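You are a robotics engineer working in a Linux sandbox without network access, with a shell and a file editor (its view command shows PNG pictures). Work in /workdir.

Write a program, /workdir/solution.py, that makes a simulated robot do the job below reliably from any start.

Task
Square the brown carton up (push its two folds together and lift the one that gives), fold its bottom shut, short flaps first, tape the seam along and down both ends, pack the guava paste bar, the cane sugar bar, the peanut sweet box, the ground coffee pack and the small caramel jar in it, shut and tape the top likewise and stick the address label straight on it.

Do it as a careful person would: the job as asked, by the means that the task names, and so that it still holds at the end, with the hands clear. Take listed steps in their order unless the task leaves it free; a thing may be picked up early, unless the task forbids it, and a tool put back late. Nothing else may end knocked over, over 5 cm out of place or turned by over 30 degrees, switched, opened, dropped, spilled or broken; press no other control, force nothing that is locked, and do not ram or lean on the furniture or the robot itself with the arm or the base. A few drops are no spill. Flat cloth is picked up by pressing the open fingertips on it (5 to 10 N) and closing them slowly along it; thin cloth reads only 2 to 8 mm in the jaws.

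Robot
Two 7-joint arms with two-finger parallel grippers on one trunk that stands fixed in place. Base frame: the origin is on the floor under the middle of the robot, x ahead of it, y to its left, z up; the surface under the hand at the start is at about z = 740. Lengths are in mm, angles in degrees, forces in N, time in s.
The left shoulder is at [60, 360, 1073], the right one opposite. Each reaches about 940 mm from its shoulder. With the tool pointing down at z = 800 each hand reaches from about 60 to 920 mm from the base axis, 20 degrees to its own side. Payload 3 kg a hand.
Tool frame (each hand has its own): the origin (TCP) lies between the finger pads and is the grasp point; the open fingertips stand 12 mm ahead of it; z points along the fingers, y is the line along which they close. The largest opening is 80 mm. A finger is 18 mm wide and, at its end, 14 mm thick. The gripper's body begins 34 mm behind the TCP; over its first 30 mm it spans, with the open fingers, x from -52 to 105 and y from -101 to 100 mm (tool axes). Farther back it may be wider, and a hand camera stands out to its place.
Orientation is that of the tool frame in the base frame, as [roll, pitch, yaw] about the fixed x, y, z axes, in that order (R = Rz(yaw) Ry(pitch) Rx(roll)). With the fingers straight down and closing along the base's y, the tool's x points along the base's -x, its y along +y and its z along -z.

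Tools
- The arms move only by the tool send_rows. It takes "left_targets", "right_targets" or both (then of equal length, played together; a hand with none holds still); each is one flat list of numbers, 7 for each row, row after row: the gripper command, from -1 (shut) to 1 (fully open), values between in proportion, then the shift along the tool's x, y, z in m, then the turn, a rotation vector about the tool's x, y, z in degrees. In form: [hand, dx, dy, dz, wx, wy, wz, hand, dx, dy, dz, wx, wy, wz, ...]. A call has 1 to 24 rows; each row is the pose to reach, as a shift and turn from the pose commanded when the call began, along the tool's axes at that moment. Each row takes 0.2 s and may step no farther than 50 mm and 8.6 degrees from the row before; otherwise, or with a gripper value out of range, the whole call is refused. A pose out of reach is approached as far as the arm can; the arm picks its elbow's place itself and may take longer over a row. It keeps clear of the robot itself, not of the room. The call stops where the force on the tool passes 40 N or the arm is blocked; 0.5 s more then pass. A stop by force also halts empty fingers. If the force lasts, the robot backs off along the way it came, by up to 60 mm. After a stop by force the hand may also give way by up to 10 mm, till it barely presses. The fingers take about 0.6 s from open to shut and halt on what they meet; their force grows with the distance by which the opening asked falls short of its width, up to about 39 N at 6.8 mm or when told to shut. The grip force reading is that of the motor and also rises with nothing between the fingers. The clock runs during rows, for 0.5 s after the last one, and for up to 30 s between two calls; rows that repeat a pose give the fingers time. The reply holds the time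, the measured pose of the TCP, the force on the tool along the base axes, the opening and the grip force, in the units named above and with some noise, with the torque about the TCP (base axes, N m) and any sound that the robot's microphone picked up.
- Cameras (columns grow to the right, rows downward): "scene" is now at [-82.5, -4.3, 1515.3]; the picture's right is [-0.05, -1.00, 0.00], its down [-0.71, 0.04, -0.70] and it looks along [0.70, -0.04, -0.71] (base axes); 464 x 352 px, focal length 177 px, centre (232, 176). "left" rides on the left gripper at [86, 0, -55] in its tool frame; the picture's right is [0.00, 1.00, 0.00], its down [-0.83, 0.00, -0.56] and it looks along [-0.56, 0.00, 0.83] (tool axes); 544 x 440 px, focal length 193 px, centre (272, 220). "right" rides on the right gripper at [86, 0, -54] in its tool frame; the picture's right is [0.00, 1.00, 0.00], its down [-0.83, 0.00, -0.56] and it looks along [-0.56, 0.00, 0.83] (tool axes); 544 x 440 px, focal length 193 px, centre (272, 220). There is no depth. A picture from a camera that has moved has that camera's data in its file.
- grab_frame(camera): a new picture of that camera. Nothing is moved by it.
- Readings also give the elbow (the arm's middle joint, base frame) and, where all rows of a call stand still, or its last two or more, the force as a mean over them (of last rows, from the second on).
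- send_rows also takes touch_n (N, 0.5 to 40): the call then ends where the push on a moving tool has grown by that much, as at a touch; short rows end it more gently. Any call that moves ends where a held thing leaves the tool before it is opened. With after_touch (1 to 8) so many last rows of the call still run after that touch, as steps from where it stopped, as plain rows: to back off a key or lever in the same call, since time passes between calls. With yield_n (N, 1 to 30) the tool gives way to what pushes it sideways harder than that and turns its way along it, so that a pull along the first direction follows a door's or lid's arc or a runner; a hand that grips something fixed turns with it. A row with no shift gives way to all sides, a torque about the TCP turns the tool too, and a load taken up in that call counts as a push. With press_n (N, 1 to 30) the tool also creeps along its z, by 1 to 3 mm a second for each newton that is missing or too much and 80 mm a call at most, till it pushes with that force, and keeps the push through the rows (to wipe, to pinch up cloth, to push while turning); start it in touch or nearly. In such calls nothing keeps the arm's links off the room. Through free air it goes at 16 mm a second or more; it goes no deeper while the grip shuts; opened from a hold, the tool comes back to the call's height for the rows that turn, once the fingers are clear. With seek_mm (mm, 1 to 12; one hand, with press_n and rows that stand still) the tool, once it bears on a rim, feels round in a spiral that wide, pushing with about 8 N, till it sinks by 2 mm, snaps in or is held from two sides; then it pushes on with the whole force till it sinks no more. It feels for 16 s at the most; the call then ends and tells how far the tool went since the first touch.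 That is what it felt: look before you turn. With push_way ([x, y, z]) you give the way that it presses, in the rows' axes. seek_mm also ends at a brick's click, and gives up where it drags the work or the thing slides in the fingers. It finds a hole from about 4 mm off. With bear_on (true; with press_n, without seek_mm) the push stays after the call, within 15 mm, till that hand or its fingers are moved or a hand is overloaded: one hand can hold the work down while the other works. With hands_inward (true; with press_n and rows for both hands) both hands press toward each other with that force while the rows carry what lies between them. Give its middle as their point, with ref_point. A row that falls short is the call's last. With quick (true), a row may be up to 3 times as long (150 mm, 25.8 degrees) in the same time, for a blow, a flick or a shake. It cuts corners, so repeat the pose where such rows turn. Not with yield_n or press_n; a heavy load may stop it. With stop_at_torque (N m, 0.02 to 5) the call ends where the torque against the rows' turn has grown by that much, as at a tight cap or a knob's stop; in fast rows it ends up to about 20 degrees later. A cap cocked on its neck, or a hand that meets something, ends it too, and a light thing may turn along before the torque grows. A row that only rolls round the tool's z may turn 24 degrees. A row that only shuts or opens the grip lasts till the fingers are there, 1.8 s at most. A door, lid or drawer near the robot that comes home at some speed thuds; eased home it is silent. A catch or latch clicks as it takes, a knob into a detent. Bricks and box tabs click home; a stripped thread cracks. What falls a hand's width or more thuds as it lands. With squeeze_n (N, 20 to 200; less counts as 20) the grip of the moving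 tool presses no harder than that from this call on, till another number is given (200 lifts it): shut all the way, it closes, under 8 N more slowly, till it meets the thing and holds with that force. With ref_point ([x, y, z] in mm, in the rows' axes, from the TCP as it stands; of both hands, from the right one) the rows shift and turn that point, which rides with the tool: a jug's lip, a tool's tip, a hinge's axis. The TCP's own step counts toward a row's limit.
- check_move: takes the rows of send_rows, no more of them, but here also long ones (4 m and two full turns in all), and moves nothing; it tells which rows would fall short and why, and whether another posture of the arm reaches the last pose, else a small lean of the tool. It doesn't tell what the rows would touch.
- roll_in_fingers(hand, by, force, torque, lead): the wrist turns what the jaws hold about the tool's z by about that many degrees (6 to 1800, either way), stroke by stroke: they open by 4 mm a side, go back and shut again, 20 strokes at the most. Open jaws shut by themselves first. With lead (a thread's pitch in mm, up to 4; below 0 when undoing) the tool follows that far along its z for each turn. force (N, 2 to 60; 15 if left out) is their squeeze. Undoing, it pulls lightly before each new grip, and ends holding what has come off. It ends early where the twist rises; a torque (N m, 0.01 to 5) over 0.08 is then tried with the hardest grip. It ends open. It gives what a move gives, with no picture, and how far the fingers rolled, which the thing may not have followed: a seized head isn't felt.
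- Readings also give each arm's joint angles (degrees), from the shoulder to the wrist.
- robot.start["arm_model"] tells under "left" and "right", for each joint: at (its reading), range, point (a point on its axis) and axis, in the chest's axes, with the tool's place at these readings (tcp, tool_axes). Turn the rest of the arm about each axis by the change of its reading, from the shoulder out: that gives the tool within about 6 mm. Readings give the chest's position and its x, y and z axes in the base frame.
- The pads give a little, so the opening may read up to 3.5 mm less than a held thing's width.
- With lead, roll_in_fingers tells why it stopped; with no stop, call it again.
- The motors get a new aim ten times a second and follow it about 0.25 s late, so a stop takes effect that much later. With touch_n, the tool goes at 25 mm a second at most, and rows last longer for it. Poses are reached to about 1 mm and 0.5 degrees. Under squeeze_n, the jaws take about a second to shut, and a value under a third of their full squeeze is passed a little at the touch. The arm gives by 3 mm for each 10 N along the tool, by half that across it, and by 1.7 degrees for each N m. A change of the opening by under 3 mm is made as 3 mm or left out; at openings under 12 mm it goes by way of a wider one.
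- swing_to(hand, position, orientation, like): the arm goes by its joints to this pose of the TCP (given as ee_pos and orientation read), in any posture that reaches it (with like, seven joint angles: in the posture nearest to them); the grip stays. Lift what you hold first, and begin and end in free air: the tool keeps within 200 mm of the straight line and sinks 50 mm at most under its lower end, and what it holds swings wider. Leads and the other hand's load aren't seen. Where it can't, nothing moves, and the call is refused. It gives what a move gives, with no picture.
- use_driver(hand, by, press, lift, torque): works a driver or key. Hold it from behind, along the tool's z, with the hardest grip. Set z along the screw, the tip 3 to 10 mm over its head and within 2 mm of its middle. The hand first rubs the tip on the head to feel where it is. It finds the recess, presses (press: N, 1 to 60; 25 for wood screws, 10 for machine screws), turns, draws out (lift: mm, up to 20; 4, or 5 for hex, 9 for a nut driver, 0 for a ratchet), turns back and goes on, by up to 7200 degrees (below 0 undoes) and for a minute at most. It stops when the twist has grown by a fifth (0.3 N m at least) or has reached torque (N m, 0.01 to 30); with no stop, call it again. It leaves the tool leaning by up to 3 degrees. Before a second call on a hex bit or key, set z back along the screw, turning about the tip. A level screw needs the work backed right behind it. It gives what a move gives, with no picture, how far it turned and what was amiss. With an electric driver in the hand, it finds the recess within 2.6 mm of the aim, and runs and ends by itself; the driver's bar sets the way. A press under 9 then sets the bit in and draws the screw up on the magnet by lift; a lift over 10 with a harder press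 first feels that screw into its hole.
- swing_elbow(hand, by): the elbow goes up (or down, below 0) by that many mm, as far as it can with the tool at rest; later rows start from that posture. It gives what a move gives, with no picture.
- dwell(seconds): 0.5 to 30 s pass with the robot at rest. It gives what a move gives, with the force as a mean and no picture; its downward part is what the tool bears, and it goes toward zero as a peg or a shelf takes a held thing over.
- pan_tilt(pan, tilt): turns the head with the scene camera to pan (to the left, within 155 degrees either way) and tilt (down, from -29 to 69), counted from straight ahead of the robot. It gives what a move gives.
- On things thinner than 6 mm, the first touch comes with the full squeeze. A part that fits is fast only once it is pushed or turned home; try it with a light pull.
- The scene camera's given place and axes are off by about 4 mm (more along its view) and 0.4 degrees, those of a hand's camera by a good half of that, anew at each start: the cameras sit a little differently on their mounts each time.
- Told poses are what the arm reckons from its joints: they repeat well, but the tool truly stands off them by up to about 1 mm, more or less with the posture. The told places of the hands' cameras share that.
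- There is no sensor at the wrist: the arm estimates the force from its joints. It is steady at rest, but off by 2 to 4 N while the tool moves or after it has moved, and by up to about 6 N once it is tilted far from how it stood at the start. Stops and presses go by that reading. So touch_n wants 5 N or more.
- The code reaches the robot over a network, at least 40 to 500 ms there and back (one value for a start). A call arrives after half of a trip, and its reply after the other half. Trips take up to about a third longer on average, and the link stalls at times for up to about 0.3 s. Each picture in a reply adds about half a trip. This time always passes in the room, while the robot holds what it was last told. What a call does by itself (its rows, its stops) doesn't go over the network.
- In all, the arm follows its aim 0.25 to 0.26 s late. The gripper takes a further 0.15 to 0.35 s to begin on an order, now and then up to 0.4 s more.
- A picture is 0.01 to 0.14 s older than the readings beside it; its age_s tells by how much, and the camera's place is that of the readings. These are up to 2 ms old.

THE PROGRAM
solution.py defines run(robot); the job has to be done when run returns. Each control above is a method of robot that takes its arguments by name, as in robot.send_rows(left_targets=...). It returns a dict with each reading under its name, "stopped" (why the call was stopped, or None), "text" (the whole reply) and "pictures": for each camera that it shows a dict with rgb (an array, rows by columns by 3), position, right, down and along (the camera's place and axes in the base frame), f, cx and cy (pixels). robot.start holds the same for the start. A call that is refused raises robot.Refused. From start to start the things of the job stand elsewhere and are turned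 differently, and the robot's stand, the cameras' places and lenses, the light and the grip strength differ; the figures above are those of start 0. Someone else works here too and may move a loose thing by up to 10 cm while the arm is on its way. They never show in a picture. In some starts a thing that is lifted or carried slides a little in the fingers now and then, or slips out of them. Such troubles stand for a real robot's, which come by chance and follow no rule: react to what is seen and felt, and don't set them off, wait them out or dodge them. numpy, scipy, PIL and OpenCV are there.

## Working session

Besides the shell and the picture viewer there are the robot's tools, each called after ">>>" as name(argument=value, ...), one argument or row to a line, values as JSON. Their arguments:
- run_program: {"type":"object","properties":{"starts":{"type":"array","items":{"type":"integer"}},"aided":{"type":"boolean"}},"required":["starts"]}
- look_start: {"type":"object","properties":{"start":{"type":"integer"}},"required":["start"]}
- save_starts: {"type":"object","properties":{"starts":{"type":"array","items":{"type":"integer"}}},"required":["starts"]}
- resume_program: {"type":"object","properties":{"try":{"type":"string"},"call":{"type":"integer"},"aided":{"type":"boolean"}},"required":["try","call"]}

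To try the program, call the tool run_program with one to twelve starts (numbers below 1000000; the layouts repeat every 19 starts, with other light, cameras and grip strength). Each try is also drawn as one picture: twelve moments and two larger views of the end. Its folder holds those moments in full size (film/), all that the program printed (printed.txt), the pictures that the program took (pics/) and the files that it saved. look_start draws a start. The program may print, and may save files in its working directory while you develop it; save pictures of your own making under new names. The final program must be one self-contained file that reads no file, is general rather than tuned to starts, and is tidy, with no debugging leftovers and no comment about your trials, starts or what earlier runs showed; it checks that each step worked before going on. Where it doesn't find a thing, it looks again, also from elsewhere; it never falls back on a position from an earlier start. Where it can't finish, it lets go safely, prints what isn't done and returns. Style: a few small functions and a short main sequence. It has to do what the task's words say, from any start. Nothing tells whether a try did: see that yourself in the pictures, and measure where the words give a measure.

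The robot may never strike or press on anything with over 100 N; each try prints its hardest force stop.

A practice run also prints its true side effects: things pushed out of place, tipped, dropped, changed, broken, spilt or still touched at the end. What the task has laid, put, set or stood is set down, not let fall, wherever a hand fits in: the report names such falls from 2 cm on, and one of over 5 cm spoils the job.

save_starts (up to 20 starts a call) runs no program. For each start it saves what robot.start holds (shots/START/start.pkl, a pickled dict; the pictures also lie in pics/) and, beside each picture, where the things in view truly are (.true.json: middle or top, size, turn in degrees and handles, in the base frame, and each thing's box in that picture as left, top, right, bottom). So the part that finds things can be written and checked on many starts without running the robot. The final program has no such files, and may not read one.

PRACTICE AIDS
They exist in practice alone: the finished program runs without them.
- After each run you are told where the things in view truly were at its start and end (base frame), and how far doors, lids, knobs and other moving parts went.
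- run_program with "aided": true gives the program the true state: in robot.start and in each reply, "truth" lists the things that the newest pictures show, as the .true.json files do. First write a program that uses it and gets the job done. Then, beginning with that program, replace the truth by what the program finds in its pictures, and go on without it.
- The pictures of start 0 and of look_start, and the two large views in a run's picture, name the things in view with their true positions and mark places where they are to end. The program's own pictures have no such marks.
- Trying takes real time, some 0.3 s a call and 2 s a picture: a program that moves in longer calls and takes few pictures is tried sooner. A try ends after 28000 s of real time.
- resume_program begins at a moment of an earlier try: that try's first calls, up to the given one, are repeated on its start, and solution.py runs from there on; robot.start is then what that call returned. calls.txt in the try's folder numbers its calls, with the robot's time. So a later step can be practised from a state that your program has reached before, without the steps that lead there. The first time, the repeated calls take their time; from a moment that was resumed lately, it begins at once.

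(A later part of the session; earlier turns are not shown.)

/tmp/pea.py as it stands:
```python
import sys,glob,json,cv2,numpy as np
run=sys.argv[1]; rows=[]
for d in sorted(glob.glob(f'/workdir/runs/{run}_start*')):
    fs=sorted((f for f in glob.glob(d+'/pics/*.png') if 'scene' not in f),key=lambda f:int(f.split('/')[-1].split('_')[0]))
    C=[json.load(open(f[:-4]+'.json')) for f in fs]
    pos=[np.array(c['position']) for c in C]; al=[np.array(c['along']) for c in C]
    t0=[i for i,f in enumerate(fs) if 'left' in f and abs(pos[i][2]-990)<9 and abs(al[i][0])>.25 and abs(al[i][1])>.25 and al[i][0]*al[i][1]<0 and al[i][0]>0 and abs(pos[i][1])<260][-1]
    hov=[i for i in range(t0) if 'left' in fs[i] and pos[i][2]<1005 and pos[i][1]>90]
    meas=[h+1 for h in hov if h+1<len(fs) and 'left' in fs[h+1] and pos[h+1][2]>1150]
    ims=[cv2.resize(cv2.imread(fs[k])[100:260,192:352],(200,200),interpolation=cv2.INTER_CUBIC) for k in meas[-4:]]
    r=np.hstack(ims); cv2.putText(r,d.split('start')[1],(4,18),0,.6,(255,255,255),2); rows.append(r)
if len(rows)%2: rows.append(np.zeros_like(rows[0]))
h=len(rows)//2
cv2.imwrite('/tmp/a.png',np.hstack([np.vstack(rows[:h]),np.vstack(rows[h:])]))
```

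View /tmp/a.png

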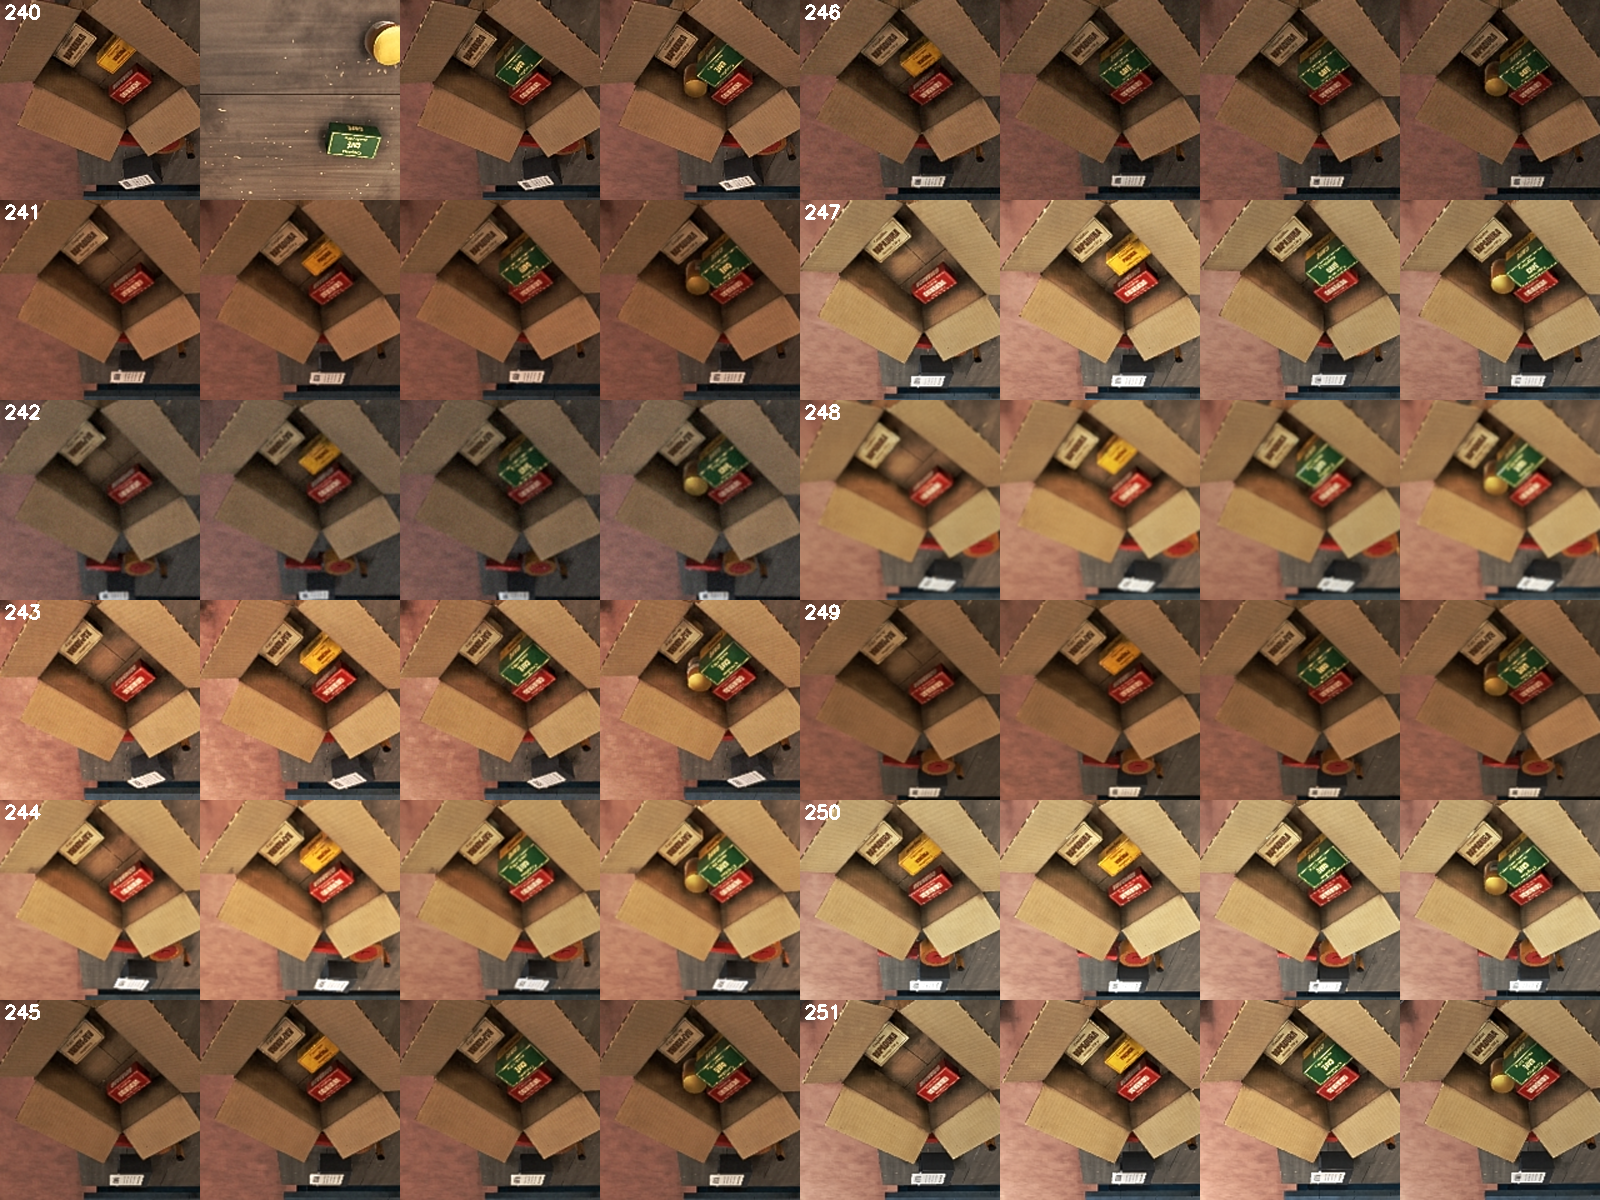

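>>> run_program(
  starts=[252,253,254,255,256,257,258],
)

```text
start 252: the program ran to its end; ended at 1196 s after 550 calls; force stops 0; side effects: none; picture: runs/184_start252/film.png
truly, at the start (base frame, mm): brown carton middle [708.0, 8.0, 742.0], turned -80.0 degrees; guava paste bar middle [644.0, 219.0, 756.0], turned -94.0 degrees; brown carton inside top [664.0, 0.0, 828.0], turned -80.0 degrees; cane sugar bar middle [749.0, 217.0, 754.0], turned 169.0 degrees; peanut sweet box middle [934.0, 243.0, 757.0], turned -67.0 degrees; ground coffee pack middle [765.0, 371.0, 759.0], turned -84.0 degrees; small caramel jar middle [865.0, 455.0, 770.0], turned -39.0 degrees; address label middle [665.0, -553.0, 815.0], turned -117.0 degrees; brown carton back bottom flap middle [645.0, -176.0, 752.0], turned to 0.0 degrees (shut 90.0, open 0.0); brown carton back wall middle [737.0, -159.0, 752.0], turned to 178.0 degrees (shut 90.0, open 0.0); red tape gun middle [766.0, -328.0, 769.0], turned -9.0 degrees; brown carton front bottom flap middle [615.0, -8.0, 742.0], turned to 0.0 degrees (shut 90.0, open 0.0); brown carton back top flap middle [830.0, -143.0, 752.0], turned to 0.0 degrees (shut 90.0, open 0.0); brown carton left bottom flap middle [613.0, 27.0, 749.0], turned to 0.0 degrees (shut 90.0, open 0.0); brown carton left wall middle [701.0, 43.0, 749.0], turned to 2.0 degrees (shut 90.0, open 0.0); brown carton front top flap middle [800.0, 25.0, 742.0], turned to 0.0 degrees (shut 90.0, open 0.0)
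truly, at the end (base frame, mm): brown carton middle [574.0, -98.0, 792.0], turned 133.0 degrees; address label middle [609.0, -65.0, 845.0], turned -136.0 degrees; brown carton left top flap middle [688.0, -94.0, 839.0], turned to 89.8 degrees (shut 90.0, open 0.0); brown carton front top flap middle [605.0, -68.0, 843.0], turned to 90.1 degrees (shut 90.0, open 0.0); red tape gun middle [769.0, -326.0, 769.0], turned -11.0 degrees; brown carton left wall middle [719.0, -124.0, 792.0], turned to 87.7 degrees (shut 90.0, open 0.0); brown carton right top flap middle [582.0, 23.0, 839.0], turned to 89.8 degrees (shut 90.0, open 0.0); label feeder middle [688.0, -565.0, 777.0], turned -117.0 degrees; brown carton back top flap middle [664.0, -3.0, 843.0], turned to 90.1 degrees (shut 90.0, open 0.0); brown carton right wall middle [551.0, 53.0, 792.0], turned to 87.7 degrees (shut 90.0, open 0.0); brown carton back wall middle [696.0, 26.0, 792.0], turned to 92.3 degrees (shut 90.0, open 0.0)
truly, parts that move: brown carton back bottom flap turns from 90 (shut) to 0 (open) degrees: 0 at the start, -89.7 to 90.4 on the way, 90 at the end; brown carton back wall turns from 90 (shut) to 0 (open) degrees: 178 at the start, 45 to 178 on the way, 92.3 at the end; brown carton front bottom flap turns from 90 (shut) to 0 (open) degrees: 0 at the start, -109.1 to 90.3 on the way, 90 at the end; brown carton back top flap turns from 90 (shut) to 0 (open) degrees: 0 at the start, -107.3 to 90.3 on the way, 90.1 at the end; brown carton left bottom flap turns from 90 (shut) to 0 (open) degrees: 0 at the start, 0 to 123.5 on the way, 89.7 at the end; brown carton left wall turns from 90 (shut) to 0 (open) degrees: 2 at the start, 2 to 135 on the way, 87.7 at the end; brown carton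 front top flap turns from 90 (shut) to 0 (open) degrees: 0 at the start, -90.1 to 90.3 on the way, 90.1 at the end; brown carton left top flap turns from 90 (shut) to 0 (open) degrees: 0 at the start, -100.5 to 127.6 on the way, 89.8 at the end
Trouble at 'tape the top': it slipped out of the fingers

start 253: the program ran to its end; ended at 1119 s after 502 calls; force stops 0; side effects: none; picture: runs/184_start253/film.png
truly, at the start (base frame, mm): brown carton middle [676.0, 15.0, 742.0], turned -80.0 degrees; guava paste bar middle [622.0, 216.0, 756.0], turned 133.0 degrees; brown carton inside top [632.0, 7.0, 828.0], turned -80.0 degrees; cane sugar bar middle [860.0, 263.0, 754.0], turned -134.0 degrees; peanut sweet box middle [738.0, 280.0, 757.0], turned -119.0 degrees; ground coffee pack middle [865.0, 412.0, 759.0], turned 116.0 degrees; small caramel jar middle [680.0, 434.0, 770.0], turned -130.0 degrees; address label middle [674.0, -577.0, 815.0], turned -70.0 degrees; brown carton back bottom flap middle [614.0, -169.0, 752.0], turned to 0.0 degrees (shut 90.0, open 0.0); brown carton front bottom flap middle [583.0, -2.0, 742.0], turned to 0.0 degrees (shut 90.0, open 0.0); brown carton back wall middle [707.0, -152.0, 752.0], turned to 178.0 degrees (shut 90.0, open 0.0); brown carton left bottom flap middle [581.0, 33.0, 749.0], turned to 0.0 degrees (shut 90.0, open 0.0); brown carton left wall middle [669.0, 50.0, 749.0], turned to 2.0 degrees (shut 90.0, open 0.0); brown carton back top flap middle [799.0, -135.0, 752.0], turned to 0.0 degrees (shut 90.0, open 0.0); brown carton front top flap middle [768.0, 32.0, 742.0], turned to 0.0 degrees (shut 90.0, open 0.0); brown carton left top flap middle [758.0, 66.0, 749.0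], turned to 0.0 degrees (shut 90.0, open 0.0)
truly, at the end (base frame, mm): brown carton middle [565.0, -85.0, 792.0], turned 134.0 degrees; address label middle [590.0, -53.0, 845.0], turned -136.0 degrees; brown carton left top flap middle [680.0, -80.0, 839.0], turned to 89.8 degrees (shut 90.0, open 0.0); red tape gun middle [744.0, -375.0, 769.0], turned -1.0 degrees; brown carton front top flap middle [596.0, -55.0, 843.0], turned to 90.1 degrees (shut 90.0, open 0.0); brown carton left wall middle [711.0, -110.0, 792.0], turned to 88.4 degrees (shut 90.0, open 0.0); brown carton right top flap middle [571.0, 34.0, 839.0], turned to 89.8 degrees (shut 90.0, open 0.0); label feeder middle [698.0, -568.0, 777.0], turned -70.0 degrees; brown carton back top flap middle [655.0, 9.0, 843.0], turned to 90.0 degrees (shut 90.0, open 0.0); brown carton right wall middle [540.0, 64.0, 792.0], turned to 88.4 degrees (shut 90.0, open 0.0); brown carton back wall middle [686.0, 39.0, 792.0], turned to 91.6 degrees (shut 90.0, open 0.0)
truly, parts that move: brown carton back bottom flap turns from 90 (shut) to 0 (open) degrees: 0 at the start, -89.9 to 90.3 on the way, 90 at the end; brown carton front bottom flap turns from 90 (shut) to 0 (open) degrees: 0 at the start, -109.8 to 90.3 on the way, 90 at the end; brown carton back wall turns from 90 (shut) to 0 (open) degrees: 178 at the start, 45 to 178 on the way, 91.6 at the end; brown carton left bottom flap turns from 90 (shut) to 0 (open) degrees: 0 at the start, 0 to 123.9 on the way, 89.7 at the end; brown carton left wall turns from 90 (shut) to 0 (open) degrees: 2 at the start, 2 to 135 on the way, 88.4 at the end; brown carton back top flap turns from 90 (shut) to 0 (open) degrees: 0 at the start, -107.7 to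 90.3 on the way, 90 at the end; brown carton front top flap turns from 90 (shut) to 0 (open) degrees: 0 at the start, -89.3 to 90.3 on the way, 90.1 at the end; brown carton left top flap turns from 90 (shut) to 0 (open) degrees: 0 at the start, -100.2 to 125.9 on the way, 89.8 at the end

start 254: the program ran to its end; ended at 1216 s after 555 calls; force stops 1, the hardest at 40 N; side effects: none; picture: runs/184_start254/film.png
truly, at the start (base frame, mm): brown carton middle [724.0, 159.0, 742.0], turned -99.0 degrees; guava paste bar middle [609.0, 428.0, 756.0], turned 155.0 degrees; brown carton inside top [680.0, 166.0, 828.0], turned -99.0 degrees; cane sugar bar middle [720.0, 357.0, 754.0], turned -85.0 degrees; peanut sweet box middle [840.0, 366.0, 757.0], turned -103.0 degrees; ground coffee pack middle [904.0, 495.0, 759.0], turned -53.0 degrees; small caramel jar middle [737.0, 530.0, 770.0], turned -31.0 degrees; address label middle [705.0, -370.0, 815.0], turned -115.0 degrees; brown carton right bottom flap middle [603.0, -30.0, 745.0], turned to -0.0 degrees (shut 90.0, open 0.0); brown carton back bottom flap middle [605.0, 5.0, 752.0], turned to 0.0 degrees (shut 90.0, open 0.0); brown carton back wall middle [698.0, -9.0, 752.0], turned to 178.0 degrees (shut 90.0, open 0.0); brown carton front bottom flap middle [631.0, 173.0, 742.0], turned to 0.0 degrees (shut 90.0, open 0.0); brown carton back top flap middle [790.0, -23.0, 752.0], turned to 0.0 degrees (shut 90.0, open 0.0); red tape gun middle [751.0, -200.0, 769.0], turned -8.0 degrees; brown carton left bottom flap middle [640.0, 207.0, 749.0], turned to 0.0 degrees (shut 90.0, open 0.0); brown carton left wall middle [729.0, 194.0, 749.0], turned to 2.0 degrees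 (shut 90.0, open 0.0)
truly, at the end (base frame, mm): brown carton middle [568.0, -10.0, 792.0], turned 141.0 degrees; address label middle [597.0, 36.0, 845.0], turned -128.0 degrees; label feeder middle [729.0, -381.0, 777.0], turned -115.0 degrees; brown carton right top flap middle [559.0, 110.0, 839.0], turned to 89.8 degrees (shut 90.0, open 0.0); brown carton back top flap middle [645.0, 96.0, 843.0], turned to 90.0 degrees (shut 90.0, open 0.0); brown carton back wall middle [672.0, 130.0, 792.0], turned to 92.2 degrees (shut 90.0, open 0.0); brown carton right wall middle [525.0, 136.0, 792.0], turned to 87.8 degrees (shut 90.0, open 0.0); red tape gun middle [751.0, -200.0, 769.0], turned -8.0 degrees; brown carton front top flap middle [595.0, 24.0, 843.0], turned to 90.1 degrees (shut 90.0, open 0.0); brown carton left top flap middle [680.0, 10.0, 839.0], turned to 89.8 degrees (shut 90.0, open 0.0); brown carton left wall middle [715.0, -16.0, 792.0], turned to 87.8 degrees (shut 90.0, open 0.0)
truly, parts that move: brown carton right bottom flap turns from 90 (shut) to 0 (open) degrees: -0 at the start, -0 to 124.1 on the way, 89.7 at the end; brown carton back bottom flap turns from 90 (shut) to 0 (open) degrees: 0 at the start, -89.3 to 90.3 on the way, 90 at the end; brown carton back wall turns from 90 (shut) to 0 (open) degrees: 178 at the start, 45 to 178 on the way, 92.2 at the end; brown carton front bottom flap turns from 90 (shut) to 0 (open) degrees: 0 at the start, -109.8 to 90.3 on the way, 90 at the end; brown carton back top flap turns from 90 (shut) to 0 (open) degrees: 0 at the start, -108.9 to 90.3 on the way, 90 at the end; brown carton left bottom flap turns from 90 (shut) to 0 (open) degrees: 0 at the start, 0 to 122.9 on the way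, 89.7 at the end; brown carton left wall turns from 90 (shut) to 0 (open) degrees: 2 at the start, 2 to 135 on the way, 87.8 at the end; brown carton left top flap turns from 90 (shut) to 0 (open) degrees: 0 at the start, -99.6 to 126.3 on the way, 89.8 at the end
Trouble at 'square the carton up': stopped in row 7 (right hand): the force on the tool passed its limit at 40 N (the readings are from after the stop); the commanded pose is now the measured one

start 255: the program ran to its end; ended at 1219 s after 537 calls; force stops 0; side effects: none; picture: runs/184_start255/film.png
truly, at the start (base frame, mm): guava paste bar middle [616.0, 301.0, 756.0], turned -99.0 degrees; brown carton inside top [639.0, 63.0, 828.0], turned -75.0 degrees; cane sugar bar middle [697.0, 403.0, 754.0], turned 104.0 degrees; peanut sweet box middle [918.0, 271.0, 757.0], turned 93.0 degrees; ground coffee pack middle [830.0, 305.0, 759.0], turned -80.0 degrees; small caramel jar middle [715.0, 301.0, 770.0], turned -162.0 degrees; address label middle [880.0, -528.0, 815.0], turned -54.0 degrees; brown carton back bottom flap middle [636.0, -114.0, 752.0], turned to 0.0 degrees (shut 90.0, open 0.0); brown carton front bottom flap middle [592.0, 50.0, 742.0], turned to 0.0 degrees (shut 90.0, open 0.0); brown carton left bottom flap middle [586.0, 85.0, 749.0], turned to 0.0 degrees (shut 90.0, open 0.0); brown carton back wall middle [727.0, -89.0, 752.0], turned to 178.0 degrees (shut 90.0, open 0.0); brown carton left wall middle [673.0, 109.0, 749.0], turned to 2.0 degrees (shut 90.0, open 0.0); brown carton back top flap middle [817.0, -65.0, 752.0], turned to 0.0 degrees (shut 90.0, open 0.0); brown carton left top flap middle [760.0, 132.0, 749.0], turned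 to 0.0 degrees (shut 90.0, open 0.0)
truly, at the end (base frame, mm): brown carton middle [571.0, -85.0, 792.0], turned 138.0 degrees; address label middle [602.0, -40.0, 845.0], turned -132.0 degrees; brown carton left top flap middle [684.0, -73.0, 839.0], turned to 89.9 degrees (shut 90.0, open 0.0); brown carton front top flap middle [600.0, -53.0, 843.0], turned to 90.1 degrees (shut 90.0, open 0.0); red tape gun middle [805.0, -315.0, 769.0], turned 1.0 degrees; brown carton left wall middle [717.0, -101.0, 792.0], turned to 87.7 degrees (shut 90.0, open 0.0); brown carton right top flap middle [570.0, 35.0, 839.0], turned to 89.9 degrees (shut 90.0, open 0.0); brown carton back top flap middle [654.0, 16.0, 843.0], turned to 90.0 degrees (shut 90.0, open 0.0); brown carton right wall middle [537.0, 63.0, 792.0], turned to 87.7 degrees (shut 90.0, open 0.0); brown carton back wall middle [683.0, 47.0, 792.0], turned to 92.3 degrees (shut 90.0, open 0.0)
truly, parts that move: brown carton back bottom flap turns from 90 (shut) to 0 (open) degrees: 0 at the start, -88.7 to 90.3 on the way, 90 at the end; brown carton front bottom flap turns from 90 (shut) to 0 (open) degrees: 0 at the start, -108 to 90.3 on the way, 90 at the end; brown carton left bottom flap turns from 90 (shut) to 0 (open) degrees: 0 at the start, 0 to 127 on the way, 89.7 at the end; brown carton back wall turns from 90 (shut) to 0 (open) degrees: 178 at the start, 45 to 178 on the way, 92.3 at the end; brown carton left wall turns from 90 (shut) to 0 (open) degrees: 2 at the start, 2 to 135 on the way, 87.7 at the end; brown carton back top flap turns from 90 (shut) to 0 (open) degrees: 0 at the start, -108 to 90.3 on the way, 90 at the end; brown carton left top flap turns from 90 (shut) to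 0 (open) degrees: 0 at the start, -98.9 to 127.3 on the way, 89.9 at the end; brown carton right wall turns from 90 (shut) to 0 (open) degrees: 2 at the start, 2 to 89.1 on the way, 87.7 at the end

start 256: the program ran to its end; ended at 1192 s after 563 calls; force stops 0; side effects: none; picture: runs/184_start256/film.png
truly, at the start (base frame, mm): brown carton middle [710.0, 125.0, 742.0], turned -90.0 degrees; guava paste bar middle [670.0, 318.0, 756.0], turned 95.0 degrees; brown carton inside top [665.0, 125.0, 828.0], turned -90.0 degrees; cane sugar bar middle [769.0, 333.0, 754.0], turned 143.0 degrees; peanut sweet box middle [866.0, 470.0, 757.0], turned 98.0 degrees; ground coffee pack middle [739.0, 458.0, 759.0], turned 68.0 degrees; small caramel jar middle [567.0, 366.0, 770.0], turned 1.0 degrees; address label middle [695.0, -435.0, 815.0], turned -90.0 degrees; brown carton back bottom flap middle [616.0, -45.0, 752.0], turned to 0.0 degrees (shut 90.0, open 0.0); brown carton left bottom flap middle [620.0, 160.0, 749.0], turned to 0.0 degrees (shut 90.0, open 0.0); brown carton back wall middle [710.0, -45.0, 752.0], turned to 178.0 degrees (shut 90.0, open 0.0); brown carton front bottom flap middle [616.0, 125.0, 742.0], turned to 0.0 degrees (shut 90.0, open 0.0); brown carton left wall middle [710.0, 160.0, 749.0], turned to 2.0 degrees (shut 90.0, open 0.0); red tape gun middle [724.0, -266.0, 769.0], turned 2.0 degrees; brown carton left top flap middle [800.0, 160.0, 749.0], turned to 0.0 degrees (shut 90.0, open 0.0); brown carton back top flap middle [804.0, -45.0, 752.0], turned to 0.0 degrees (shut 90.0, open 0.0)
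truly, at the end (base frame, mm): brown carton middle [566.0, -60.0, 792.0], turned 137.0 degrees; address label middle [594.0, -26.0, 845.0], turned -134.0 degrees; label feeder middle [721.0, -435.0, 777.0], turned -90.0 degrees; red tape gun middle [724.0, -267.0, 769.0], turned 2.0 degrees; brown carton right top flap middle [567.0, 59.0, 839.0], turned to 89.8 degrees (shut 90.0, open 0.0); brown carton left top flap middle [680.0, -50.0, 839.0], turned to 89.8 degrees (shut 90.0, open 0.0); brown carton back top flap middle [651.0, 38.0, 843.0], turned to 90.0 degrees (shut 90.0, open 0.0); brown carton front top flap middle [595.0, -29.0, 843.0], turned to 90.1 degrees (shut 90.0, open 0.0); brown carton right wall middle [534.0, 88.0, 792.0], turned to 88.2 degrees (shut 90.0, open 0.0); brown carton left wall middle [712.0, -78.0, 792.0], turned to 88.2 degrees (shut 90.0, open 0.0); brown carton back wall middle [681.0, 70.0, 792.0], turned to 91.8 degrees (shut 90.0, open 0.0)
truly, parts that move: brown carton back bottom flap turns from 90 (shut) to 0 (open) degrees: 0 at the start, -89.3 to 90.3 on the way, 90 at the end; brown carton left bottom flap turns from 90 (shut) to 0 (open) degrees: 0 at the start, 0 to 127.6 on the way, 89.7 at the end; brown carton back wall turns from 90 (shut) to 0 (open) degrees: 178 at the start, 45 to 178 on the way, 91.8 at the end; brown carton front bottom flap turns from 90 (shut) to 0 (open) degrees: 0 at the start, -108.1 to 90.3 on the way, 90 at the end; brown carton left wall turns from 90 (shut) to 0 (open) degrees: 2 at the start, 2 to 135 on the way, 88.2 at the end; brown carton left top flap turns from 90 (shut) to 0 (open) degrees: 0 at the start, -99.2 to 123.9 on the way, 89.8 at the end; brown carton back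 top flap turns from 90 (shut) to 0 (open) degrees: 0 at the start, -109.3 to 90.3 on the way, 90 at the end; brown carton right bottom flap turns from 90 (shut) to 0 (open) degrees: -0 at the start, -0 to 128.4 on the way, 89.7 at the end
Trouble at 'pack the peanut sweet box': the fingers have missed

start 257: the program ran to its end; ended at 1172 s after 509 calls; force stops 0; side effects: none; picture: runs/184_start257/film.png
truly, at the start (base frame, mm): brown carton middle [710.0, 25.0, 742.0], turned -90.0 degrees; guava paste bar middle [806.0, 346.0, 756.0], turned -155.0 degrees; brown carton inside top [665.0, 25.0, 828.0], turned -90.0 degrees; cane sugar bar middle [671.0, 233.0, 754.0], turned 81.0 degrees; peanut sweet box middle [859.0, 243.0, 757.0], turned 49.0 degrees; ground coffee pack middle [708.0, 439.0, 759.0], turned -9.0 degrees; small caramel jar middle [587.0, 319.0, 770.0], turned 78.0 degrees; address label middle [695.0, -535.0, 815.0], turned -90.0 degrees; brown carton back bottom flap middle [616.0, -145.0, 752.0], turned to 0.0 degrees (shut 90.0, open 0.0); brown carton back wall middle [710.0, -145.0, 752.0], turned to 178.0 degrees (shut 90.0, open 0.0); red tape gun middle [724.0, -366.0, 769.0], turned 2.0 degrees; brown carton back top flap middle [804.0, -145.0, 752.0], turned to 0.0 degrees (shut 90.0, open 0.0); brown carton front bottom flap middle [616.0, 25.0, 742.0], turned to 0.0 degrees (shut 90.0, open 0.0); brown carton left bottom flap middle [620.0, 60.0, 749.0], turned to 0.0 degrees (shut 90.0, open 0.0)
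truly, at the end (base frame, mm): brown carton middle [558.0, -80.0, 792.0], turned 137.0 degrees; address label middle [592.0, -45.0, 845.0], turned -133.0 degrees; red tape gun middle [725.0, -368.0, 769.0], turned 2.0 degrees; brown carton left top flap middle [673.0, -70.0, 839.0], turned to 89.9 degrees (shut 90.0, open 0.0); brown carton front top flap middle [588.0, -48.0, 843.0], turned to 90.1 degrees (shut 90.0, open 0.0); brown carton left wall middle [705.0, -99.0, 792.0], turned to 88.5 degrees (shut 90.0, open 0.0); brown carton right top flap middle [560.0, 40.0, 839.0], turned to 89.9 degrees (shut 90.0, open 0.0); label feeder middle [721.0, -535.0, 777.0], turned -90.0 degrees; brown carton back top flap middle [645.0, 18.0, 843.0], turned to 90.0 degrees (shut 90.0, open 0.0); brown carton right wall middle [528.0, 69.0, 792.0], turned to 88.5 degrees (shut 90.0, open 0.0); brown carton back wall middle [674.0, 49.0, 792.0], turned to 91.5 degrees (shut 90.0, open 0.0)
truly, parts that move: brown carton back bottom flap turns from 90 (shut) to 0 (open) degrees: 0 at the start, -90 to 90.3 on the way, 90 at the end; brown carton back wall turns from 90 (shut) to 0 (open) degrees: 178 at the start, 45 to 178 on the way, 91.5 at the end; brown carton back top flap turns from 90 (shut) to 0 (open) degrees: 0 at the start, -108 to 90.3 on the way, 90 at the end; brown carton front bottom flap turns from 90 (shut) to 0 (open) degrees: 0 at the start, -108.3 to 90.3 on the way, 90 at the end; brown carton left bottom flap turns from 90 (shut) to 0 (open) degrees: 0 at the start, 0 to 123.8 on the way, 89.7 at the end; brown carton left wall turns from 90 (shut) to 0 (open) degrees: 2 at the start, 2 to 135 on the way, 88.5 at the end; brown carton left top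 flap turns from 90 (shut) to 0 (open) degrees: 0 at the start, -99.9 to 125.3 on the way, 89.9 at the end; brown carton front top flap turns from 90 (shut) to 0 (open) degrees: 0 at the start, -90.1 to 90.3 on the way, 90.1 at the end

start 258: the program ran to its end; ended at 1032 s after 521 calls; force stops 1, the hardest at 44 N; side effects: none; picture: runs/184_start258/film.png
truly, at the start (base frame, mm): brown carton middle [744.0, 53.0, 742.0], turned -93.0 degrees; guava paste bar middle [605.0, 365.0, 756.0], turned 52.0 degrees; brown carton inside top [699.0, 56.0, 828.0], turned -93.0 degrees; cane sugar bar middle [720.0, 366.0, 754.0], turned -170.0 degrees; peanut sweet box middle [710.0, 478.0, 757.0], turned 5.0 degrees; ground coffee pack middle [904.0, 438.0, 759.0], turned -96.0 degrees; small caramel jar middle [844.0, 301.0, 770.0], turned 30.0 degrees; address label middle [737.0, -493.0, 815.0], turned -110.0 degrees; brown carton back bottom flap middle [640.0, -111.0, 752.0], turned to 0.0 degrees (shut 90.0, open 0.0); brown carton back wall middle [734.0, -117.0, 752.0], turned to 178.0 degrees (shut 90.0, open 0.0); red tape gun middle [743.0, -320.0, 769.0], turned -1.0 degrees; brown carton back top flap middle [828.0, -122.0, 752.0], turned to 0.0 degrees (shut 90.0, open 0.0); brown carton front bottom flap middle [650.0, 59.0, 742.0], turned to 0.0 degrees (shut 90.0, open 0.0); brown carton left bottom flap middle [656.0, 93.0, 749.0], turned to 0.0 degrees (shut 90.0, open 0.0); brown carton left wall middle [746.0, 88.0, 749.0], turned to 2.0 degrees (shut 90.0, open 0.0); brown carton front top flap middle [838.0, 47.0, 742.0], turned to 0.0 degrees (shut 90.0, open 0.0)
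truly, at the end (base frame, mm): brown carton middle [566.0, -85.0, 792.0], turned 138.0 degrees; address label middle [595.0, -51.0, 845.0], turned -132.0 degrees; red tape gun middle [743.0, -321.0, 769.0], turned -13.0 degrees; brown carton left top flap middle [679.0, -72.0, 839.0], turned to 89.9 degrees (shut 90.0, open 0.0); brown carton front top flap middle [595.0, -53.0, 843.0], turned to 90.2 degrees (shut 90.0, open 0.0); label feeder middle [762.0, -502.0, 777.0], turned -110.0 degrees; brown carton left wall middle [713.0, -99.0, 792.0], turned to 87.8 degrees (shut 90.0, open 0.0); brown carton right top flap middle [564.0, 35.0, 839.0], turned to 89.9 degrees (shut 90.0, open 0.0); brown carton back top flap middle [648.0, 16.0, 843.0], turned to 90.1 degrees (shut 90.0, open 0.0); brown carton right wall middle [531.0, 62.0, 792.0], turned to 87.8 degrees (shut 90.0, open 0.0); brown carton back wall middle [677.0, 48.0, 792.0], turned to 92.2 degrees (shut 90.0, open 0.0)
truly, parts that move: brown carton back bottom flap turns from 90 (shut) to 0 (open) degrees: 0 at the start, -90.1 to 90.3 on the way, 90 at the end; brown carton back wall turns from 90 (shut) to 0 (open) degrees: 178 at the start, 45 to 178 on the way, 92.2 at the end; brown carton back top flap turns from 90 (shut) to 0 (open) degrees: 0 at the start, -109.3 to 90.3 on the way, 90.1 at the end; brown carton front bottom flap turns from 90 (shut) to 0 (open) degrees: 0 at the start, -108.4 to 90.3 on the way, 90 at the end; brown carton left bottom flap turns from 90 (shut) to 0 (open) degrees: 0 at the start, 0 to 124.8 on the way, 89.7 at the end; brown carton left wall turns from 90 (shut) to 0 (open) degrees: 2 at the start, 2 to 135 on the way, 87.8 at the end; brown carton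 front top flap turns from 90 (shut) to 0 (open) degrees: 0 at the start, -89.6 to 90.3 on the way, 90.2 at the end; brown carton left top flap turns from 90 (shut) to 0 (open) degrees: 0 at the start, -100.2 to 125.5 on the way, 89.9 at the end
Trouble at 'pack the ground coffee pack': something is in the way of the fingers
```

```bash
cd /workdir/dev; ./ver.py 184 && cp /tmp/v.png /tmp/v1.png; python /tmp/pea.py 184; cmp /workdir/solution.py /workdir/runs/184_start258/solution.py && echo same; ls /workdir/runs/184* -d; cat cl.sh; grep -n -i "force on\|44 N\|passed" /workdir/runs/184_start258/calls.txt | head
```

```text
same
/workdir/runs/184_start252
/workdir/runs/184_start253
/workdir/runs/184_start254
/workdir/runs/184_start255
/workdir/runs/184_start256
/workdir/runs/184_start257
/workdir/runs/184_start258
#!/bin/bash
# cl.sh RUN_start from to : compact call list
sed -n "$2,$3p" /workdir/runs/${1/_/_start}/calls.txt | awk '{t=$4; sub("send_rows","r",t); sub("grab_frame","PIC",t); sub("swing_to","SW",t); sub("swing_elbow","EL",t); printf "%s:%s(%d) ", $1,t,$2}'; echo
```

View /tmp/v1.png

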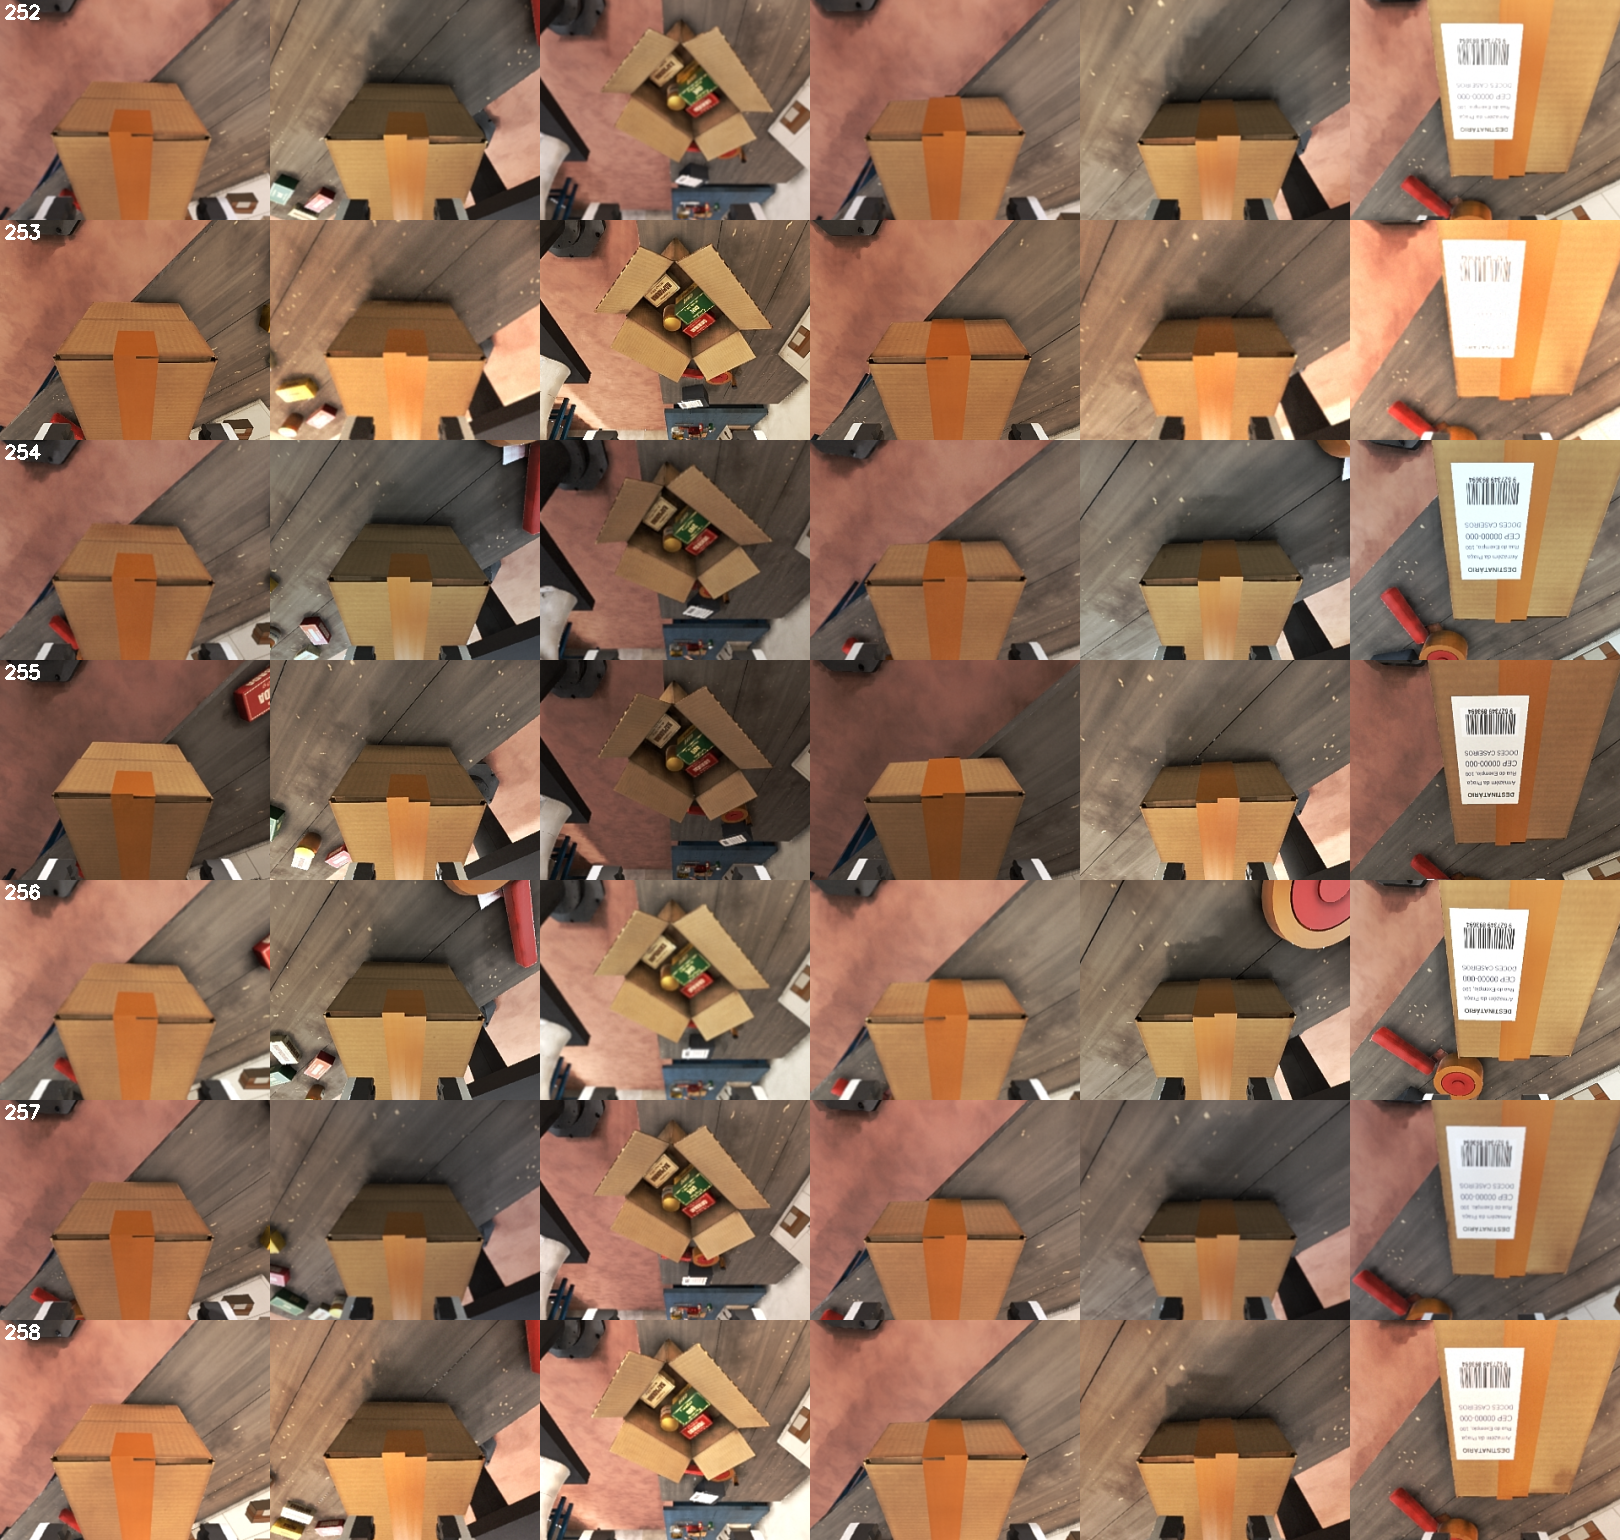

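View /tmp/a.png

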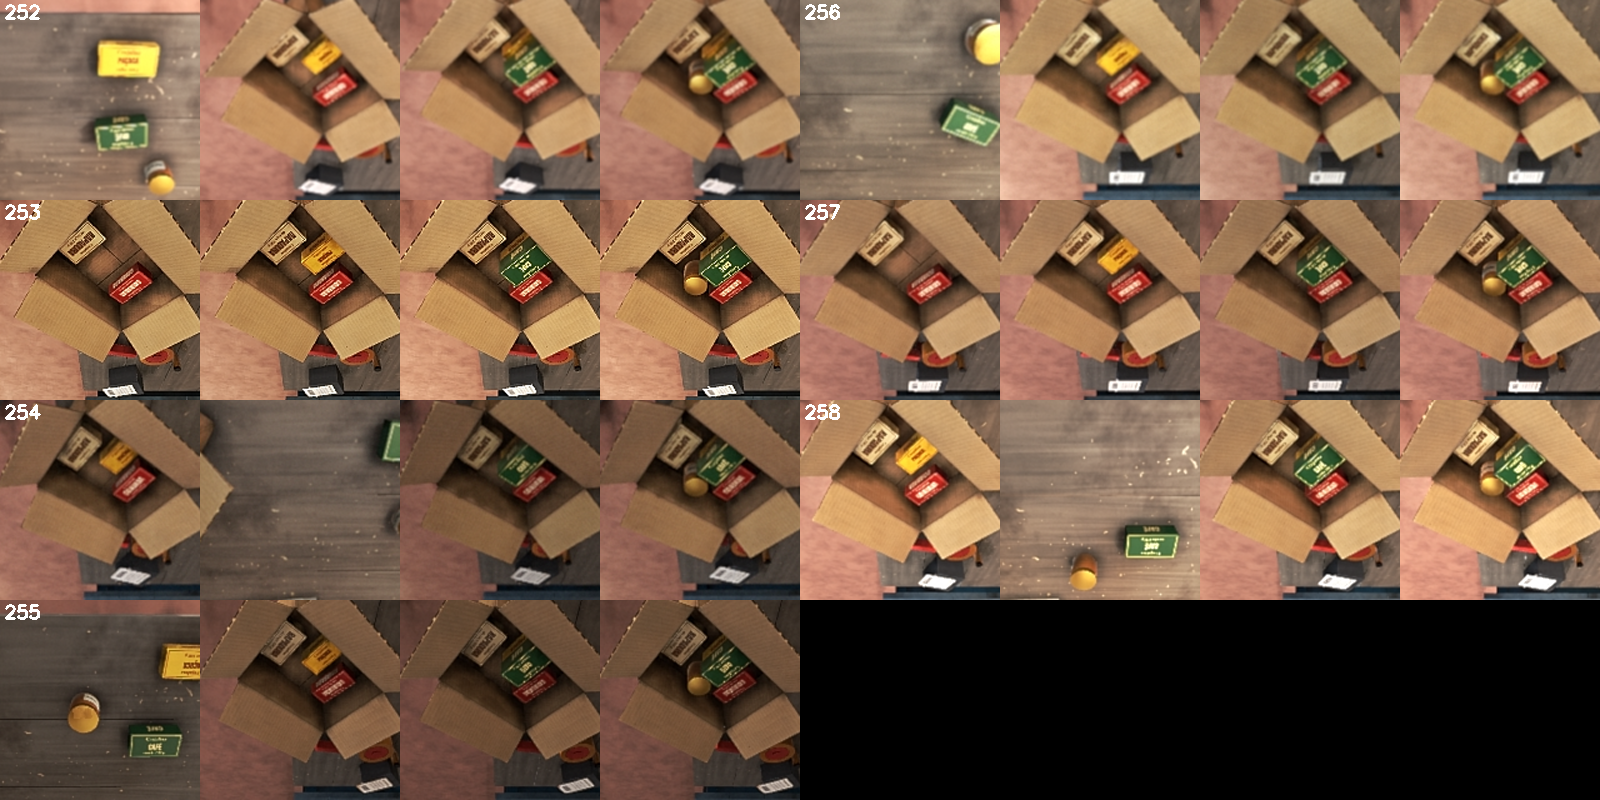

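```bash
cd /workdir; grep -n -i -E "open\(|imwrite|imread|pickle|truth|time\.sleep|debug|todo|trial run|earlier|start [0-9]" solution.py; echo "--- prints:"; grep -n "print(" solution.py; echo "--- imports:"; grep -n -E "^(import|from) " solution.py; cmp solution.py runs/183_start240/solution.py && cmp solution.py runs/184_start258/solution.py && echo "identical to the tried build"
```

```text
1472:def bring_into_the_open(bench, name, neighbours_too=True):
1480:        bring_into_the_open(bench, neighbour, False)
1508:            bring_into_the_open(bench, name)
1515:        bring_into_the_open(bench, name)
--- prints:
1661:            print(f"Trouble at '{title}': {trouble}")
1681:            print("Not done: " + "; ".join(title for title, _ in STEPS[number:-1]))
--- imports:
6:from collections import namedtuple
7:from contextlib import suppress
8:from dataclasses import dataclass, replace
9:from functools import partial
10:from itertools import product, tee
12:import cv2
13:import numpy as np
14:from scipy.ndimage import binary_erosion, binary_fill_holes
15:from scipy.spatial.transform import Rotation
identical to the tried build
```

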